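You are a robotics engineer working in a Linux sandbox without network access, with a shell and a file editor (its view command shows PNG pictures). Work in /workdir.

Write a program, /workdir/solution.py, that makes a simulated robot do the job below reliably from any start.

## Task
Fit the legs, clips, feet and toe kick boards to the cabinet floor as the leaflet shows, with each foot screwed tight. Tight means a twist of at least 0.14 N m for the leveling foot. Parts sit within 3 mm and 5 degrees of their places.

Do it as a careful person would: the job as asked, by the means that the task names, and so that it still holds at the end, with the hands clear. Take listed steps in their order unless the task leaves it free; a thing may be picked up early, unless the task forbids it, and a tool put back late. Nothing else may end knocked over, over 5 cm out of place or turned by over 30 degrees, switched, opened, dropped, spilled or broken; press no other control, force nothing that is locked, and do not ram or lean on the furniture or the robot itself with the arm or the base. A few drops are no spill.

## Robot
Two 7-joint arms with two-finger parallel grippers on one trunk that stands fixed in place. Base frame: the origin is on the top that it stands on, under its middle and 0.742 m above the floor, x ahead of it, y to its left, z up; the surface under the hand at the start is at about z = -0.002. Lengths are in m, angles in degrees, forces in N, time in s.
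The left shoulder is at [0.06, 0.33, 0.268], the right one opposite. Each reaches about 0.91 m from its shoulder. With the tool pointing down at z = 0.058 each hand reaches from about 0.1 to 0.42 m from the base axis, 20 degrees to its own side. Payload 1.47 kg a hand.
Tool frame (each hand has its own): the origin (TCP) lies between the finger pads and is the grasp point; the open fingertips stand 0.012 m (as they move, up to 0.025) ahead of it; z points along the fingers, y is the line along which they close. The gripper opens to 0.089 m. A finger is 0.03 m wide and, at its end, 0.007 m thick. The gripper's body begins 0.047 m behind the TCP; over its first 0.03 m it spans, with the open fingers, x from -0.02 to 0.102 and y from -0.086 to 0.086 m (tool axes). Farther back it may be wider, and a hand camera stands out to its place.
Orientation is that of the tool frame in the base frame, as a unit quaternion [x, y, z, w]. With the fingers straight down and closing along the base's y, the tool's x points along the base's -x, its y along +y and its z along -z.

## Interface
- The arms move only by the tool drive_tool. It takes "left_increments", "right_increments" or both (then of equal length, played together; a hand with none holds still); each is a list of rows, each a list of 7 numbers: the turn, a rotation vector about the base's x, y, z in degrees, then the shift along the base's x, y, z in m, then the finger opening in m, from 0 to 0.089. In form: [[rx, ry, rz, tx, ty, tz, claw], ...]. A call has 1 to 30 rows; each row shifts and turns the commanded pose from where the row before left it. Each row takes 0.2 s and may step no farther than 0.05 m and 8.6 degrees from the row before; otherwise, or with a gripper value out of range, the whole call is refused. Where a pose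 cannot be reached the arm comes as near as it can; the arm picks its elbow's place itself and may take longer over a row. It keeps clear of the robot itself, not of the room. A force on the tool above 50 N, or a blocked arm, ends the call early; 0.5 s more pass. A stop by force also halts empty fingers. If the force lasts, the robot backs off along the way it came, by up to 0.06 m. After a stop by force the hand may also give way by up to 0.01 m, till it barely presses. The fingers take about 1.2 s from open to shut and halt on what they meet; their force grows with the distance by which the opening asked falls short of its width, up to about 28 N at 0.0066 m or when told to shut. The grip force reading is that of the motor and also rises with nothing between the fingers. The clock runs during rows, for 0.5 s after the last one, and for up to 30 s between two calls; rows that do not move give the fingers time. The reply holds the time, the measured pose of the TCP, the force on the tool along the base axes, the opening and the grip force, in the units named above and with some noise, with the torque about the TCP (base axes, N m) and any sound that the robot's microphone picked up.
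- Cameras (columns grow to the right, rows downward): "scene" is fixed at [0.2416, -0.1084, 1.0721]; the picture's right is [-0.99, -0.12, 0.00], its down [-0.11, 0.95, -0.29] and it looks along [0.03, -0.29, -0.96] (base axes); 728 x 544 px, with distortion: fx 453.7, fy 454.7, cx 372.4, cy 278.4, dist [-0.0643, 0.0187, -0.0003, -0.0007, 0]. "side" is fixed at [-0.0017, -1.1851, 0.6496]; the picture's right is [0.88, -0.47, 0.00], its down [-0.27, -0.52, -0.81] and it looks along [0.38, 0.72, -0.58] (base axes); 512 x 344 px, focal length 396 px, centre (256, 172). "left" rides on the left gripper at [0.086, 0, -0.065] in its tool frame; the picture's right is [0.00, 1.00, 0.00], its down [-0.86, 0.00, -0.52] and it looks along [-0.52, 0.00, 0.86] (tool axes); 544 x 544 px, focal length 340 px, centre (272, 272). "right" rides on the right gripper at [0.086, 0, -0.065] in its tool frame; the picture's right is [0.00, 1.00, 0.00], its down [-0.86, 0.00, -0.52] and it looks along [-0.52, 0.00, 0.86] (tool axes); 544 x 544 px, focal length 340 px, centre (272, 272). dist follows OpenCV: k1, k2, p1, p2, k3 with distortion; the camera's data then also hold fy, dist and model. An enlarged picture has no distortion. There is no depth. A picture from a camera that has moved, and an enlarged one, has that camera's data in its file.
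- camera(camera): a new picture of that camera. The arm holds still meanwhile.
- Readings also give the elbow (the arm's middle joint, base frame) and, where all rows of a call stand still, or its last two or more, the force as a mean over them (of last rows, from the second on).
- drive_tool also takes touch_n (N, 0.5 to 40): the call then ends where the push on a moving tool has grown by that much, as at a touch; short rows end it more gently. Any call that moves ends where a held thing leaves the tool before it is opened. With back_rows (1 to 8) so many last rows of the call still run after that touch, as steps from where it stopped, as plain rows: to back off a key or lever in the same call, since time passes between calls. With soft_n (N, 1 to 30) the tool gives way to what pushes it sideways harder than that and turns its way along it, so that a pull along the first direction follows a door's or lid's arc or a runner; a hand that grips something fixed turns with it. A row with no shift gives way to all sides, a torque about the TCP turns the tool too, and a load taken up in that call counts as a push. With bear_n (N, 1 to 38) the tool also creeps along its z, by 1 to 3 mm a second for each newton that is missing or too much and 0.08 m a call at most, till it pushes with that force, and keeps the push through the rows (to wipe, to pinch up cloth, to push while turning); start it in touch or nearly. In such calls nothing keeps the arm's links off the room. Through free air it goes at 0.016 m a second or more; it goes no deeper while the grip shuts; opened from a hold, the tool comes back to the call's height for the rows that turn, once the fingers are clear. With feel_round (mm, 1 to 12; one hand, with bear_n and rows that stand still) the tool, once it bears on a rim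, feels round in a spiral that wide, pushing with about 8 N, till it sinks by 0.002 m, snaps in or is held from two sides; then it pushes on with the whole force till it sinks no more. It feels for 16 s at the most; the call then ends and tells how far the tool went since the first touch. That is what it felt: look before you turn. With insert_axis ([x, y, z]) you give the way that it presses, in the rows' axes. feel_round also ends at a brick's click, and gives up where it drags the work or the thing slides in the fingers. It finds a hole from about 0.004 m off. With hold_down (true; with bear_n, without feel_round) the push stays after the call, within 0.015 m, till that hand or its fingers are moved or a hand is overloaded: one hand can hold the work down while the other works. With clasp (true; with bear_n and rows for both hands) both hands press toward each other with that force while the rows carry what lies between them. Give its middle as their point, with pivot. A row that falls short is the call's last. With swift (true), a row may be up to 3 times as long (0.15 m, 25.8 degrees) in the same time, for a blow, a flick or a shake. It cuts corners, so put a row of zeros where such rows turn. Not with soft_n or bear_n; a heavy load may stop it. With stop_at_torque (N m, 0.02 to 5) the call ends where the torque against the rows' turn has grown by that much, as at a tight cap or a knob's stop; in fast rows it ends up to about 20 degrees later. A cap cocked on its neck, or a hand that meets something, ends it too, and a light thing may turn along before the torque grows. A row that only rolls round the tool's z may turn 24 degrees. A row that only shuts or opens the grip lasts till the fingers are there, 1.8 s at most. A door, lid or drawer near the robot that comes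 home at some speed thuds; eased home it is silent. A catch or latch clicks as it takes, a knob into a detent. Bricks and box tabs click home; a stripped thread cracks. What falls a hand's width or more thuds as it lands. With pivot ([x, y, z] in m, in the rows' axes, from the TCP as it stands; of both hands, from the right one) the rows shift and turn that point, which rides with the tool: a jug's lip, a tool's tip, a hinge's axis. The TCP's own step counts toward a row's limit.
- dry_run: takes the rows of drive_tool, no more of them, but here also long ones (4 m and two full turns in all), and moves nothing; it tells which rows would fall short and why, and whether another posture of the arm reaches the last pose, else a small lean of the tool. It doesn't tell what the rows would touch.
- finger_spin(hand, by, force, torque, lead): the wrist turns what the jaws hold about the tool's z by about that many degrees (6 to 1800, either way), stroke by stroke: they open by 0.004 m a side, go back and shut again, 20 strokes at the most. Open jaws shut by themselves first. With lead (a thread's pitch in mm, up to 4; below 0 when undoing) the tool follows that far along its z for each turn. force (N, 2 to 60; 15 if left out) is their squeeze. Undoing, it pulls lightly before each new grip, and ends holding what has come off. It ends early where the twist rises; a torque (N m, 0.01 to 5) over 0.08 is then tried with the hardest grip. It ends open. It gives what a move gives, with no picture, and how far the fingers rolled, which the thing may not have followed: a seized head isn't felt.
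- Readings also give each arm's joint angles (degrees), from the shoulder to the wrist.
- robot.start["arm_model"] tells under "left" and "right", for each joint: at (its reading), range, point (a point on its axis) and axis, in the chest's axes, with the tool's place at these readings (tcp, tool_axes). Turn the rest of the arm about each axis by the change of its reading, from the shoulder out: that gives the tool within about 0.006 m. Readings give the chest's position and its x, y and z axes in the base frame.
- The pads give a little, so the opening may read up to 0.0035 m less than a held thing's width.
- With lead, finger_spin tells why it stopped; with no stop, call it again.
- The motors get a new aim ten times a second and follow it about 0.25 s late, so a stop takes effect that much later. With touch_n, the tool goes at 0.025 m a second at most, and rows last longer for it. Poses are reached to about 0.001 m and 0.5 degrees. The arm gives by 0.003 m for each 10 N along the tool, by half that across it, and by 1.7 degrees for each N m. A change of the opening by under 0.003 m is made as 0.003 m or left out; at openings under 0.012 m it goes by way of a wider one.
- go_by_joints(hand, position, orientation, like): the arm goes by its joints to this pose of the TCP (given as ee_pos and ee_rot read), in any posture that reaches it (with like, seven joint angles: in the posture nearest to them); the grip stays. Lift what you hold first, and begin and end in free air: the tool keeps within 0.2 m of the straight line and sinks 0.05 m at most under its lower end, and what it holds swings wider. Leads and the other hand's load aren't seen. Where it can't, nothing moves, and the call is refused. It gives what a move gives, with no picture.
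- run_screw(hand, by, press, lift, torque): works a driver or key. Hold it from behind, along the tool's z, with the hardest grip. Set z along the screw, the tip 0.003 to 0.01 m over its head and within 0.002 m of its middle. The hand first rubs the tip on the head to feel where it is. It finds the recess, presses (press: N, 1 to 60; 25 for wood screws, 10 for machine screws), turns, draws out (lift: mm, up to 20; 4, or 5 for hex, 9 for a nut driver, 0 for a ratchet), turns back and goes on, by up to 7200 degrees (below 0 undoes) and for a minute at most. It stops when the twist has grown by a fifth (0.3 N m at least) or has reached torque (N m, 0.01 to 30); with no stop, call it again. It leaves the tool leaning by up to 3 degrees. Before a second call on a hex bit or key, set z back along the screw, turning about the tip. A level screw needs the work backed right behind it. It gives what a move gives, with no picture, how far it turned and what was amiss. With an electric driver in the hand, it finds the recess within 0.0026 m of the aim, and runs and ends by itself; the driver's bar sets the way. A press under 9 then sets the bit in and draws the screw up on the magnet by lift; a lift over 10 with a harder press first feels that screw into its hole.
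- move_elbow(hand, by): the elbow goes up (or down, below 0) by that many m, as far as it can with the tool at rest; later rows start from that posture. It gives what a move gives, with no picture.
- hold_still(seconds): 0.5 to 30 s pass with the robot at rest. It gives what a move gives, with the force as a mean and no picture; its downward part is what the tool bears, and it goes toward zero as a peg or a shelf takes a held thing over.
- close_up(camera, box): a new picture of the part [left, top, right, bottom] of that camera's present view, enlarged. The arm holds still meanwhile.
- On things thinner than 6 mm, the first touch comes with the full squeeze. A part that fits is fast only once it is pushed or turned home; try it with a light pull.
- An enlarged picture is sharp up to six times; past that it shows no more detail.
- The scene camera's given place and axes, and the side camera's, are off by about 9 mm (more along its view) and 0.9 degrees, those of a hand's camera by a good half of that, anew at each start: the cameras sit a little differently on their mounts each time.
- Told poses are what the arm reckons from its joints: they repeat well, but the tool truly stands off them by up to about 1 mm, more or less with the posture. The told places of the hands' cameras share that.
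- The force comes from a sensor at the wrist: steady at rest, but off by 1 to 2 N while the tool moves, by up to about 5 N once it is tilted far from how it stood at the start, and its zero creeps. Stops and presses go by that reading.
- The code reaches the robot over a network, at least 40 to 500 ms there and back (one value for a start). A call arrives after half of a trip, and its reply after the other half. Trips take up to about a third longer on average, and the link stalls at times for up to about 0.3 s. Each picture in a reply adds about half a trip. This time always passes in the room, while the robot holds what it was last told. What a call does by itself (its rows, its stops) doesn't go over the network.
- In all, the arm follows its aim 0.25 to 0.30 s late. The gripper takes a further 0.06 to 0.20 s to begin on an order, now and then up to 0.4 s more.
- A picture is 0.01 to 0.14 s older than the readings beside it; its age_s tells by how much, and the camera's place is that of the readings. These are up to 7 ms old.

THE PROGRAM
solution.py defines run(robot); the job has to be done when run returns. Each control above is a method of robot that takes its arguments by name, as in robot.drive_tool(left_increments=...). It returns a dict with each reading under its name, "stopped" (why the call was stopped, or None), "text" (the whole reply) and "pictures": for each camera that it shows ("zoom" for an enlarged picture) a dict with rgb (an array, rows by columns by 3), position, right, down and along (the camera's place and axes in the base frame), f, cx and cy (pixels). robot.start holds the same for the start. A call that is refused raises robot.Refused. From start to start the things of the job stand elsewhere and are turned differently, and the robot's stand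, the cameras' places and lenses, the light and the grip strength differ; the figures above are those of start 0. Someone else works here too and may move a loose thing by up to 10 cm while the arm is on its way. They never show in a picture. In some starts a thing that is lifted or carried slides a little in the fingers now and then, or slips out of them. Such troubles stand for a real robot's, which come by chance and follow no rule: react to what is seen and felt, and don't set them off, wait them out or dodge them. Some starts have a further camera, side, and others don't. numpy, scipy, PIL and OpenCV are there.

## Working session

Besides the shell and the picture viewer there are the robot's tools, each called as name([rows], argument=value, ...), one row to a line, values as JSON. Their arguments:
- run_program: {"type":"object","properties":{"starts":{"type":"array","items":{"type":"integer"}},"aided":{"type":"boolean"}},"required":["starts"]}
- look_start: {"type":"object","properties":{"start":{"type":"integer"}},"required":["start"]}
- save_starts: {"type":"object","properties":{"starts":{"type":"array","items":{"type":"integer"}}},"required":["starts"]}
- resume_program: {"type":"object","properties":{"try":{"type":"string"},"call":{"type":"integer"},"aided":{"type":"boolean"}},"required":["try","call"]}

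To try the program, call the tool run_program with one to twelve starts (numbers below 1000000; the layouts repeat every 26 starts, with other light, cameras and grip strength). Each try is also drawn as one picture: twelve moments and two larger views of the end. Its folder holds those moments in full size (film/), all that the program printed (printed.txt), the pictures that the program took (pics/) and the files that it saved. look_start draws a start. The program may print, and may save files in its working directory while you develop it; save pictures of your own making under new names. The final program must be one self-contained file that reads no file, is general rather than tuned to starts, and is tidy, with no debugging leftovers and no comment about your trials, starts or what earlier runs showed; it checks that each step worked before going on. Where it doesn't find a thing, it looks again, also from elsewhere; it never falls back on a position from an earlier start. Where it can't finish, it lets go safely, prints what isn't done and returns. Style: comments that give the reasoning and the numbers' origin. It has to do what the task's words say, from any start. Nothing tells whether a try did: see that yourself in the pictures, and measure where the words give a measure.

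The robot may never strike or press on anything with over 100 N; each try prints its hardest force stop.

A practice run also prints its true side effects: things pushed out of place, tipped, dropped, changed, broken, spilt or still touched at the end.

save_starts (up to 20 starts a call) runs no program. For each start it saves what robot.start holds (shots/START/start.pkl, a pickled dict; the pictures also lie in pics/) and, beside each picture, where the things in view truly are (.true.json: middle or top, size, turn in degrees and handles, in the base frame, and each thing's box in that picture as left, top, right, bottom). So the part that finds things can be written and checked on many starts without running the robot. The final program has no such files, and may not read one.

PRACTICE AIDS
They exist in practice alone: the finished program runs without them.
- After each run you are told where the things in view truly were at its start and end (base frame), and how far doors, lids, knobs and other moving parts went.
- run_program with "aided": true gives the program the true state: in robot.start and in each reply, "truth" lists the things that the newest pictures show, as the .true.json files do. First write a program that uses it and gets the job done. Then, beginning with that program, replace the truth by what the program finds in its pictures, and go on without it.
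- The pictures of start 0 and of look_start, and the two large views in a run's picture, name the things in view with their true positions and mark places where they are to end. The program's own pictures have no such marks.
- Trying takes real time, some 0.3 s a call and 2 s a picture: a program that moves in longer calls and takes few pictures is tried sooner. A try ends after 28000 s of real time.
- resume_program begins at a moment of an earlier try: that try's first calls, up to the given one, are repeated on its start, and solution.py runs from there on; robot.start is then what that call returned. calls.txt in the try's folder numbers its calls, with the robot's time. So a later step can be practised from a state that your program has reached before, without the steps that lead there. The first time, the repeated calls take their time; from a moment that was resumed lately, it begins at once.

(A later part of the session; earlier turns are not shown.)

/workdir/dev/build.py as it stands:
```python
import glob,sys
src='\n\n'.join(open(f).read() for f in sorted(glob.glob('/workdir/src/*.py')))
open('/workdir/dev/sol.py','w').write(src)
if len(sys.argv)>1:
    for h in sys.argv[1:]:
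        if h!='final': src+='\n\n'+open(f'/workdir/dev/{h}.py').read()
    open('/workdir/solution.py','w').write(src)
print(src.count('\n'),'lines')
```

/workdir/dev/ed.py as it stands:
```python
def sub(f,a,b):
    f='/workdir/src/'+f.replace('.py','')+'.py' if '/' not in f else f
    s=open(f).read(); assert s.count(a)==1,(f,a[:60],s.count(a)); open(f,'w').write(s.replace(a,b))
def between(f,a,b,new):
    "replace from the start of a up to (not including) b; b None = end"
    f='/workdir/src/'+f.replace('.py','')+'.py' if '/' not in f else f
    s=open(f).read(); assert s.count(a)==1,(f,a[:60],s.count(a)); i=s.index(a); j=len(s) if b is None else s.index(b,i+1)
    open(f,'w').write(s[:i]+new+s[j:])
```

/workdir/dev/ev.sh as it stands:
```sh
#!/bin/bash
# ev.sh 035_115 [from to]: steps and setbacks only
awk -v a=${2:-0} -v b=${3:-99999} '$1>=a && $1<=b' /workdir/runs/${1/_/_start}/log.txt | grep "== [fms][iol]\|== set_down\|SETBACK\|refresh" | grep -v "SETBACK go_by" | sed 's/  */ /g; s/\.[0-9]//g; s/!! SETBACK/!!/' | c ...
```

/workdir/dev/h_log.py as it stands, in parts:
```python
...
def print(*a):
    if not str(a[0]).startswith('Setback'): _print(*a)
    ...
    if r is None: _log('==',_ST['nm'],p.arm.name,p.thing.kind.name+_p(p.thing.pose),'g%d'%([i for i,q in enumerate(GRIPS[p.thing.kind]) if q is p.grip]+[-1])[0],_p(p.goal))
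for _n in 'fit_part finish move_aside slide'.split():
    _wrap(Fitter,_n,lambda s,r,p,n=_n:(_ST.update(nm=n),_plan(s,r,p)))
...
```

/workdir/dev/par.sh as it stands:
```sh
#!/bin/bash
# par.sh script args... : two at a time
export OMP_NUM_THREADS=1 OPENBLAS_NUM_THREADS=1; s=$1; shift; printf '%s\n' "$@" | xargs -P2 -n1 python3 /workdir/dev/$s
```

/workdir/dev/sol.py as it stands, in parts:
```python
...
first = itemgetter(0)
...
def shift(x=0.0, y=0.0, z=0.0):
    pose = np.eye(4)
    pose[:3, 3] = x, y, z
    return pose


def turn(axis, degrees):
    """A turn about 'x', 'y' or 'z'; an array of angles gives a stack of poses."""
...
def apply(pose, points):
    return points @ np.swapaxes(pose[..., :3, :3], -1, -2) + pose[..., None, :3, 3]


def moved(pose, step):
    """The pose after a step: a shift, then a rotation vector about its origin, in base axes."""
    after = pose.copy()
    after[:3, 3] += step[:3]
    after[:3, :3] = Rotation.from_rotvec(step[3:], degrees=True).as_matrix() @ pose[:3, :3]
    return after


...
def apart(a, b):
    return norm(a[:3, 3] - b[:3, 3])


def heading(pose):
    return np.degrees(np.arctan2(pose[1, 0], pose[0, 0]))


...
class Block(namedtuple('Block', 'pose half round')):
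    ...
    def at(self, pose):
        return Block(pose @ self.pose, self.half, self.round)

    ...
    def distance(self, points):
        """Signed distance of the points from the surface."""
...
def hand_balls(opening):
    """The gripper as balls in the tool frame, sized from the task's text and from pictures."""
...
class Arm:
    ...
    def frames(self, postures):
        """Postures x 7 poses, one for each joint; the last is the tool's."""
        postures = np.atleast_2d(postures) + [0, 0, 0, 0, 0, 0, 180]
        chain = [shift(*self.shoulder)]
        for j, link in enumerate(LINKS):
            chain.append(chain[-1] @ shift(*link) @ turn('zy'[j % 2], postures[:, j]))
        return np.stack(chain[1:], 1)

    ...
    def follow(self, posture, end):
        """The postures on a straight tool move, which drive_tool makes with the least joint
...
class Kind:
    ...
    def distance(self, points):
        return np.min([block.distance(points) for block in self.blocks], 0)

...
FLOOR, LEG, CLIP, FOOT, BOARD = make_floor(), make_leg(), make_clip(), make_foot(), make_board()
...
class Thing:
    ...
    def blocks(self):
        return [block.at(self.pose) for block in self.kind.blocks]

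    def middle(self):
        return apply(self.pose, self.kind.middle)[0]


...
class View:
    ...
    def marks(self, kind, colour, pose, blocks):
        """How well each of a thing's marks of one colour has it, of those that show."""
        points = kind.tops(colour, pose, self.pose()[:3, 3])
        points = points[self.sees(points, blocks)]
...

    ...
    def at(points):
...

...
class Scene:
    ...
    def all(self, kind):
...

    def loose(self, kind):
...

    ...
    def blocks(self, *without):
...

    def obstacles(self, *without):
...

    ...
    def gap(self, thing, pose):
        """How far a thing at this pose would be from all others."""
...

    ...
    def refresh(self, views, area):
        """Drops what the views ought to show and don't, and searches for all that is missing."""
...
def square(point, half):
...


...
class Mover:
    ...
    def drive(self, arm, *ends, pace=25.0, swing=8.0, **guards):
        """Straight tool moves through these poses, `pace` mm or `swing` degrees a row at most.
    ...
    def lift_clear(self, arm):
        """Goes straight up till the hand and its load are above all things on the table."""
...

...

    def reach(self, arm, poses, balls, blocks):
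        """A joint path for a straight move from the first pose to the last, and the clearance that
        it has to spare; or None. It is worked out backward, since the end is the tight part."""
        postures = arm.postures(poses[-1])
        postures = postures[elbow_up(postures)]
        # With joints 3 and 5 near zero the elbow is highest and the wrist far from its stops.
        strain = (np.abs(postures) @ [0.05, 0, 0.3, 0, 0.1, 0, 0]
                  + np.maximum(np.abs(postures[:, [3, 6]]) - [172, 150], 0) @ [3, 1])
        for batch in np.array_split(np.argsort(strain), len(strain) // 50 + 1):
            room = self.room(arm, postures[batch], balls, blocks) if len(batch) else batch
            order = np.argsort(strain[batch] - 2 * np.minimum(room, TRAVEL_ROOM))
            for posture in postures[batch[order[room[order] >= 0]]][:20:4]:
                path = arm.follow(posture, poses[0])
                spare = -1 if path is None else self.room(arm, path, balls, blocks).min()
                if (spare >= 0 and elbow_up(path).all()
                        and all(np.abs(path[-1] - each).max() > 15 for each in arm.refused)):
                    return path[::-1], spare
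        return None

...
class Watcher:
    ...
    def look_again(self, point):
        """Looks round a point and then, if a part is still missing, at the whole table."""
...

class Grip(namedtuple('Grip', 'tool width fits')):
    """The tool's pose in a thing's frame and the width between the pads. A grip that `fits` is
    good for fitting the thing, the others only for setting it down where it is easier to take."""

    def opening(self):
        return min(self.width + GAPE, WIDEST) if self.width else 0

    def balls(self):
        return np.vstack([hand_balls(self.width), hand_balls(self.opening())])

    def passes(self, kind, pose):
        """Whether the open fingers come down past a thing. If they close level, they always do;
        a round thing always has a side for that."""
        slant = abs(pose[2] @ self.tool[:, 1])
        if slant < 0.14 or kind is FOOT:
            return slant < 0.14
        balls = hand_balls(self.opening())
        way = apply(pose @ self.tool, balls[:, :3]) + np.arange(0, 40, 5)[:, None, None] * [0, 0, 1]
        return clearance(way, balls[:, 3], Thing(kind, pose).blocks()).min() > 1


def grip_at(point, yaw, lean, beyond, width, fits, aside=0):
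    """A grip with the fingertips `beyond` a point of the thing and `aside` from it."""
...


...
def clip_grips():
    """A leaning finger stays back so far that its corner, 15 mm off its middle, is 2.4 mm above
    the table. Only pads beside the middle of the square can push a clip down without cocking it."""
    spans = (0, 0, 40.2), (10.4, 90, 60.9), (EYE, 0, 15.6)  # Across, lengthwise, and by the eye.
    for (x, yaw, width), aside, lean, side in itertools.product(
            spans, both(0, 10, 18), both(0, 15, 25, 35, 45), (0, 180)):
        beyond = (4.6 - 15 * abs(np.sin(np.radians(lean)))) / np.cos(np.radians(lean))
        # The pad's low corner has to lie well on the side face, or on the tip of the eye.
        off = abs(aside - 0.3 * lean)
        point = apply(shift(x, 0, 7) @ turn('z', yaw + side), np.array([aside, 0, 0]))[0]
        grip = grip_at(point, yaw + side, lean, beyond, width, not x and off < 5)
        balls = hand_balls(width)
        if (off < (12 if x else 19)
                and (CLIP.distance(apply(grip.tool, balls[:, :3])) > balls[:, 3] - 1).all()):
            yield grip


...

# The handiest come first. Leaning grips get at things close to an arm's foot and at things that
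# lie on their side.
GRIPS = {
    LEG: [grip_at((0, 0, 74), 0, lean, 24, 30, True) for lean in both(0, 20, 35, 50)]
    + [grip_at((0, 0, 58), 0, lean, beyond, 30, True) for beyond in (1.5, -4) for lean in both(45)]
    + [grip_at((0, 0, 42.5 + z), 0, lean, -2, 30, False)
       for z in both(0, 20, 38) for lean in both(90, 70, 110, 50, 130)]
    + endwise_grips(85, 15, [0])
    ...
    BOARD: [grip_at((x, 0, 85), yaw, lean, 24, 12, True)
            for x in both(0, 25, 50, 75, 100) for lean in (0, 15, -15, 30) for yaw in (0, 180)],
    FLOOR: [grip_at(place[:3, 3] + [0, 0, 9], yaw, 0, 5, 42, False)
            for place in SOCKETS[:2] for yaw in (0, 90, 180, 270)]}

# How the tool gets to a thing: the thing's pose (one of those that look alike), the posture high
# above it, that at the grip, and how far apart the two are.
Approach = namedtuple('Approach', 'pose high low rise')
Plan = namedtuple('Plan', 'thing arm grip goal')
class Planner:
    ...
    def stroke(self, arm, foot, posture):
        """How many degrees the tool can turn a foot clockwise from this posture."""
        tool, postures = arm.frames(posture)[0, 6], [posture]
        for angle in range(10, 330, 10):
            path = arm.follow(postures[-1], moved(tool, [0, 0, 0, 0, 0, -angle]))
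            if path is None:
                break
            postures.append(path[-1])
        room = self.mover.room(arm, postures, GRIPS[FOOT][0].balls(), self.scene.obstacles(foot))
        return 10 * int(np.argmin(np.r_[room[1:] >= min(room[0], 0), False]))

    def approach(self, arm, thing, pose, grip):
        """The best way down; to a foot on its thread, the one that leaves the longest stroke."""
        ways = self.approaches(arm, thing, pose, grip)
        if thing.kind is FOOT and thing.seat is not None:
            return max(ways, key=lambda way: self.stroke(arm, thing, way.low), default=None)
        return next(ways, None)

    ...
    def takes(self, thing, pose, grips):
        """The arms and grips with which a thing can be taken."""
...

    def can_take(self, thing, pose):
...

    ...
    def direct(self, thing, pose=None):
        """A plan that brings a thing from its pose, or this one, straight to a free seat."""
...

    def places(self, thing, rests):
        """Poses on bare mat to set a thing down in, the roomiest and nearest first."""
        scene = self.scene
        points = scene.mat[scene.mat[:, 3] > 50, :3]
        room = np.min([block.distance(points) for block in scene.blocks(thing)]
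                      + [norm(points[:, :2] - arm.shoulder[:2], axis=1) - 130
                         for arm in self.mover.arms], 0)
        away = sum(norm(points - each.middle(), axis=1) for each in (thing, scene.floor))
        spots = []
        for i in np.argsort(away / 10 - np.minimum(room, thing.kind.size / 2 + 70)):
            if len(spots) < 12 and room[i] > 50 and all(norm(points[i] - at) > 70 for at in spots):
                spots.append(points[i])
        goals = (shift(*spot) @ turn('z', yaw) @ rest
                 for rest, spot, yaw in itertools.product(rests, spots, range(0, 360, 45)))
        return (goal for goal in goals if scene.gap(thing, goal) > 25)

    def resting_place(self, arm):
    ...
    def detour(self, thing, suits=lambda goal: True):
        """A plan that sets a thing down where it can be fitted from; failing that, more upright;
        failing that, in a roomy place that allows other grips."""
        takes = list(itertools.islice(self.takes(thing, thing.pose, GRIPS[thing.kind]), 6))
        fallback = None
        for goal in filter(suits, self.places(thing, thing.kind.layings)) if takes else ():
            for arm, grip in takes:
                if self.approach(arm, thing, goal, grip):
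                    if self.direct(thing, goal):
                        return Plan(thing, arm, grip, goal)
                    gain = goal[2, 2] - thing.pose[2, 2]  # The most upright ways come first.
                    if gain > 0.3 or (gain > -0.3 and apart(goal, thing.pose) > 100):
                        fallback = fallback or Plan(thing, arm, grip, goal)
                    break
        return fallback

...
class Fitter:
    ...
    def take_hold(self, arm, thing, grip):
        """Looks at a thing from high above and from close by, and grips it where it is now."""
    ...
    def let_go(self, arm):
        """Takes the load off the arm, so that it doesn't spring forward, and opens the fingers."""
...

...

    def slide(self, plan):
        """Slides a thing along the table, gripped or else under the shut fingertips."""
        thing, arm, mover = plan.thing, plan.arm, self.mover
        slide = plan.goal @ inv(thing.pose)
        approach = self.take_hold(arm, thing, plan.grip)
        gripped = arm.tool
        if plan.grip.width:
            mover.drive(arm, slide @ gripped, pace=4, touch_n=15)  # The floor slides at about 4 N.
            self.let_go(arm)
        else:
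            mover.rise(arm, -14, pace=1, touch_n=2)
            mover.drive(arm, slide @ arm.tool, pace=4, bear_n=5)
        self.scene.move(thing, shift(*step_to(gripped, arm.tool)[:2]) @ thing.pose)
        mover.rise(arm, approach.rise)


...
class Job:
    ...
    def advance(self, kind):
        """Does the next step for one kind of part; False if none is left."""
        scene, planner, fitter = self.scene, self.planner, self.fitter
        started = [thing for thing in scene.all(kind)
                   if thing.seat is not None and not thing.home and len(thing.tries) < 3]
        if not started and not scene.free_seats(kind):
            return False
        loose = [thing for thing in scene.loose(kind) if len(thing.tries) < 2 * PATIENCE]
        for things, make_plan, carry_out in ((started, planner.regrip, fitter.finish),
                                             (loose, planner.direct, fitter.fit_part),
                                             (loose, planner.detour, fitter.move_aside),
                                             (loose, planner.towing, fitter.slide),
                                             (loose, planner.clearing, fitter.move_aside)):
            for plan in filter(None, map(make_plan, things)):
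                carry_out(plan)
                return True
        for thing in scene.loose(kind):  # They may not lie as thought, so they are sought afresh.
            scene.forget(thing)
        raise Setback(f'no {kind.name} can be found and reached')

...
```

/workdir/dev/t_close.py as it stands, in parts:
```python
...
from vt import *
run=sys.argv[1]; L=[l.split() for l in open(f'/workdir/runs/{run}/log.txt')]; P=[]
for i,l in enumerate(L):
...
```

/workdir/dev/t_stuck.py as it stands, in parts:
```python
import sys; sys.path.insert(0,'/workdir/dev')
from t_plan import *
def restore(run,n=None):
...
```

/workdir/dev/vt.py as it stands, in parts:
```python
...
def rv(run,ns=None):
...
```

```bash
cd /workdir && cat > /tmp/e.py <<'E'
from ed import *
sub('70_grips','''# The handiest come first.''','''def bracket_grips(slopes):
    """A board that lies flat is too wide for the fingers, but its 10 mm brackets are not. The tool
    slopes by so many degrees from the board's face, and stays 2 mm off it."""
    for slope, x, side in itertools.product(slopes, (-90, 90), (1, -1)):
        grip = grip_at((x, 8, 39), 90 * side, -slope * side, 0, 10, False,
                       15 * side * np.sign(90 - slope))
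        if grip.clear_of(BOARD):
            yield grip


def rising(pose):
    """The poses of a board that is turned up about its lower edge, from lying with its pins up."""
    return pose @ shift(y=-6) @ turn('x', np.arange(-10, -91, -10)) @ shift(y=6)


# The handiest come first.''')
sub('70_grips','''    def passes(self''','''    def clear_of(self, kind):
        """Whether only the pads touch the thing."""
        balls = hand_balls(self.width)
        return (kind.distance(apply(self.tool, balls[:, :3])) > balls[:, 3] - 1).all()

    def passes(self''')
sub('70_grips','''        balls = hand_balls(width)
        if (off < (12 if x else 19)
                and (CLIP.distance(apply(grip.tool, balls[:, :3])) > balls[:, 3] - 1).all()):
''','''        if off < (12 if x else 19) and grip.clear_of(CLIP):
''')
sub('70_grips','''for lean in (0, 15, -15, 30) for yaw in (0, 180)],
''','''for lean in (0, 15, -15, 30) for yaw in (0, 180)]
    + list(bracket_grips((90, 65, 115, 135))),
''')
between('70_grips','''        tool, postures = arm.frames(posture)[0, 6], [posture]''','''    def approach(self''','''        tool = arm.frames(posture)[0, 6]
        tools = [moved(tool, [0, 0, 0, 0, 0, -angle]) for angle in range(10, 330, 10)]
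        return 10 * self.mover.gets_through(arm, posture, tools, GRIPS[FOOT][0].balls(),
                                            self.scene.obstacles(foot))

''')
sub('50_motion','''    def reach(self''','''    def gets_through(self, arm, posture, tools, balls, blocks):
        """Through how many of these poses straight moves get the tool, from this posture."""
        postures = [posture]
        for tool in tools:
            path = arm.follow(postures[-1], tool)
            if path is None:
                break
            postures.append(path[-1])
        room = self.room(arm, postures, balls, blocks)
        return int(np.argmin(np.r_[room[1:] >= min(room[0], 0), False]))

    def reach(self''')
sub('70_grips','''    def places(self''','''    def raising(self, thing, pose=None):
        """A plan that stands a board up on the mat. Held by a bracket it would swing down in the
        air, so its lower edge stays on the table."""
        pose = thing.pose if pose is None else pose
        if thing.kind is not BOARD or pose[2, 1] < 0.998 or pose[2, 3] > self.scene.table + 9:
            return None
        arc = rising(pose)
        for arm, grip in self.takes(thing, pose, RAISING_GRIPS):
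            tools = [*arc @ grip.tool, arc[-1] @ grip.tool @ BACK_OFF]
            count = self.mover.gets_through(arm, self.approach(arm, thing, pose, grip).low, tools,
                                            grip.balls(), self.scene.obstacles(thing))
            if count == len(tools) and self.can_take(thing, arc[-1]):
                return Plan(thing, arm, grip, arc[-1])
        return None

    def places(self''')
sub('70_grips','''
# How the tool gets to a thing''','''RAISING_GRIPS = list(bracket_grips((45, 55)))

# How the tool gets to a thing''')
sub('70_grips','''

class Grip(''','''BACK_OFF = shift(z=-110)  # Along the tool, to get a leaning hand away from a standing board.


class Grip(''')
sub('70_grips','if self.direct(thing, goal):','if self.direct(thing, goal) or self.raising(thing, goal):')
sub('70_grips','''        points = scene.mat[scene.mat[:, 3] > 50, :3]
''','''        points, beyond = scene.mat[scene.mat[:, 3] > 50, :3], scene.mat[scene.mat[:, 3] <= 10, :3]
''')
sub('70_grips','''if scene.gap(thing, goal) > 25)''','''if scene.gap(thing, goal) > 25
                and thing.kind.blocks[0].at(goal).distance(beyond).min() > 10)''')
sub('80_fitting','''    def slide(self''','''    def stand_up(self, plan):
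        """Turns a lying board upright, 1.5 mm too low, so that 3 N keep its edge from sliding."""
        thing, arm = plan.thing, plan.arm
        self.take_hold(arm, thing, plan.grip)
        arc = rising(thing.pose)
        self.mover.drive(arm, *shift(z=-1.5) @ arc @ plan.grip.tool, pace=4, swing=4, touch_n=20)
        self.let_go(arm)
        self.mover.drive(arm, arm.tool @ BACK_OFF, pace=12)
        thing.pose = arc[-1]
        self.mover.lift_clear(arm)
        self.watcher.look_again(thing.middle())

    def slide(self''')
sub('90_job','''                                             (loose, planner.detour''','''                                             (loose, planner.raising, fitter.stand_up),
                                             (loose, planner.detour''')
sub('/workdir/dev/h_log.py',"'fit_part finish move_aside slide'","'fit_part finish move_aside slide stand_up'")
E
PYTHONPATH=dev python3 /tmp/e.py && python3 dev/build.py h_log && sed -i 's/== set_down/== s[et]/' dev/ev.sh && cat > dev/t_fall.py <<'E'
import sys; sys.path.insert(0,'/workdir/dev')
from t_stuck import *
# t_fall.py run:a-b : redo the refresh with these views, then plan for loose boards
run,ns=sys.argv[1].split(':'); a,b=map(int,ns.split('-')); run=run.replace('_','_start'); S,M,P=restore(run,a)
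V=[v for n,v in rv(run,range(a,b+1)).items() if a<=n<=b]; c=np.mean([v.pose()[:3,3]+v.pose()[:3,:3]@[0,-100,400] for v in V],0); S.refresh(V,square(c,260))
def _p(T): return '[%d %d %d|%d y%.2f z%.2f]'%(*T[:3,3],heading(T),T[2,1],T[2,2])
o=[]
for t in S.loose(BOARD):
  if t.pose[2,2]<.99:
    o.append(_p(t.pose))
    for step in range(5):
        for f in P.direct,P.raising,P.detour,P.towing:
            t0=time.time(); p=f(t)
            if p or time.time()-t0>3: o.append('%s %.0fs %s;'%(f.__name__,time.time()-t0,p and p.arm.name[0]+' g%d '%([i for i,q in enumerate(GRIPS[BOARD]) if q is p.grip]+[-1])[0]+_p(p.goal)))
            if p: break
        if not p or f==P.direct: break
        t.pose=p.goal
print(run[-3:],*o)
E
dev/par.sh t_fall.py 037_105:784-796  037_111:722-734 037_116:640-652
```

```text
2278 lines
111 [436 -90 103|-85 y0.00 z-1.00]
116 [445 -411 58|91 y0.79 z-0.61] detour 2s r g80 [105 -554 4|90 y1.00 z0.00]; detour 1s r g72 [95 -654 4|90 y1.00 z0.00]; raising 0s r g-1 [89 -654 -1|90 y0.00 z1.00]; direct 0s r g0 [0 -101 18|0 y0.00 z1.00];
105 [252 -40 0|8 y0.97 z0.25] detour 3s r g72 [65 -619 0|90 y1.00 z0.00]; detour 2s r g72 [230 -664 0|0 y1.00 z0.00]; towing 1s r g-1 [245 -664 0|0 y1.00 z0.00]; towing 1s r g-1 [260 -664 0|0 y1.00 z0.00]; towing 0s r g-1 [275 -664 0|0 y1.00 z0.00];
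```

```bash
cd /workdir && cat > dev/t_trim.py <<'E'
import sys; sys.path.insert(0,'/workdir/dev')
from vt import *
run=sys.argv[1]; L=[l.split() for l in open(f'/workdir/runs/{run}/log.txt')]; R=[(int(l[0]),int(l[3])) for l in L if l[2:3]==['refresh']][-1:]
o=[]
for n,k in R:
    V=[v for m,v in rv(run,range(n-70,n+1)).items() if m<=n][-k:]; S=V[0].S
    for b in S.all(BOARD):
        if apart(b.pose,S.floor.pose)<110:
            o.append(' '.join('/'.join('%.1f:%.1f'%tuple(np.sum([(l*(w:=min(200/apart(v.pose(),b.pose),1)),w) for v in V for l in v.marks(BOARD,c,b.pose@f,S.blocks(b))]+[(0,0)],0)) for c in('gold','steel')) for f in [np.eye(4),*BOARD.flips]).replace('0.0:0.0','-'))
print(run[-3:],' | '.join(o))
E
dev/par.sh t_trim.py $(cd runs; ls -d 038_* 037_start11[015])
cat > /tmp/t.py <<'E'
import sys; sys.path.insert(0,'/workdir/dev')
from t_stuck import *
S,M,P=restore('037_start105',800); t=min(S.loose(BOARD),key=lambda t:t.pose[2,2]); print(len(RAISING_GRIPS),len(GRIPS[BOARD]))
for x in range(100,500,80):
    print(x,*['%d:%s'%(y,''.join('.' if S.gap(t,g:=shift(x,y,S.table)@turn('z',a)@BOARD.layings[1])<25 else 'R' if P.raising(t,g) else '-' for a in range(0,360,45))) for y in (-750,-650,-50,50,150)])
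print({tuple(Thing(BOARD,g).middle()[:2].round().astype(int).tolist()) for g in P.places(t,BOARD.layings[1:2])})
E
python3 /tmp/t.py
```

```text
110 -/2.7:3.0 0.0:2.3/0.0:1.0 -/- 0.0:1.4/- | -/2.1:3.0 0.0:2.3/0.0:1.0 -/- 0.0:1.4/-
111 -/0.2:0.7 0.0:2.1/- -/0.0:0.7 0.0:2.1/-
115 -/2.5:2.8 0.0:2.6/0.0:1.0 -/- 0.0:1.3/- | -/2.8:2.8 0.0:2.6/0.0:1.0 -/- 0.0:1.3/-
208 -/2.8:2.8 0.0:2.2/0.0:1.0 -/- 0.0:1.3/- | -/2.7:2.8 0.0:2.2/0.0:1.0 -/- 0.0:1.3/-
213 -/2.6:2.9 0.0:2.2/0.0:1.0 -/- 0.0:1.3/- | -/2.4:2.9 0.0:2.2/0.0:1.0 -/- 0.0:1.3/-
212 -/2.4:2.9 0.0:2.2/0.0:1.0 -/- 0.0:1.3/- | -/2.9:2.9 0.0:2.2/0.0:1.0 -/- 0.0:1.3/-
216 -/2.5:2.8 0.0:3.1/0.0:1.0 -/0.0:0.4 0.0:1.3/- | -/1.9:2.8 0.0:3.1/0.0:1.0 -/0.0:0.4 0.0:1.3/-
218 -/2.5:2.9 0.0:2.2/0.0:1.0 -/- 0.0:1.3/- | -/2.6:2.9 0.0:2.2/0.0:1.0 -/- 0.0:1.3/-
221 -/2.6:2.9 0.0:2.2/0.0:1.0 -/- 0.0:1.3/- | -/2.4:3.0 0.0:2.3/0.0:1.0 -/- 0.0:1.4/-
223 2.8:2.8/1.4:1.4 0.0:1.3/0.0:1.1 -/- 0.0:1.3/- | 2.8:2.8/1.4:1.4 0.0:1.3/0.0:1.1 -/- 0.0:1.3/-
228 -/2.9:2.9 0.0:2.2/0.0:1.0 -/- 0.0:1.3/- | -/2.3:2.4 0.0:2.2/0.0:1.0 -/- 0.0:1.3/-
224 -/0.0:2.9 2.0:2.2/0.0:1.0 -/- 0.0:1.3/- | -/2.4:2.9 0.0:2.2/0.0:1.0 -/- 0.0:1.3/-
230 2.7:2.7/1.4:1.4 0.0:1.2/0.3:1.1 -/- 0.0:1.2/0.1:0.5 | 2.8:2.8/1.4:1.4 0.0:1.3/0.0:1.1 -/- 0.0:1.3/0.0:0.6
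8 88
100 -750:--R---R- -650:--R----- -50:........ 50:........ 150:-...-...
180 -750:--R---RR -650:..R-..-- -50:........ 50:..--..-- 150:---.---.
260 -750:-..--..R -650:........ -50:........ 50:--.---.R 150:R-------
340 -750:--..--.. -650:........ -50:........ 50:........ 150:..-...-.
420 -750:.-.R.-.R -650:........ -50:........ 50:........ 150:........
{(110, -619), (270, 1)}
```

```bash
cd /workdir && wc -l src/*
```

```text
    27 src/00_head.py
   111 src/10_geometry.py
   158 src/20_arm.py
   225 src/30_parts.py
   300 src/40_vision.py
   237 src/45_scene.py
   243 src/50_motion.py
   184 src/60_looking.py
   306 src/70_grips.py
   285 src/80_fitting.py
   101 src/90_job.py
  2177 total
```

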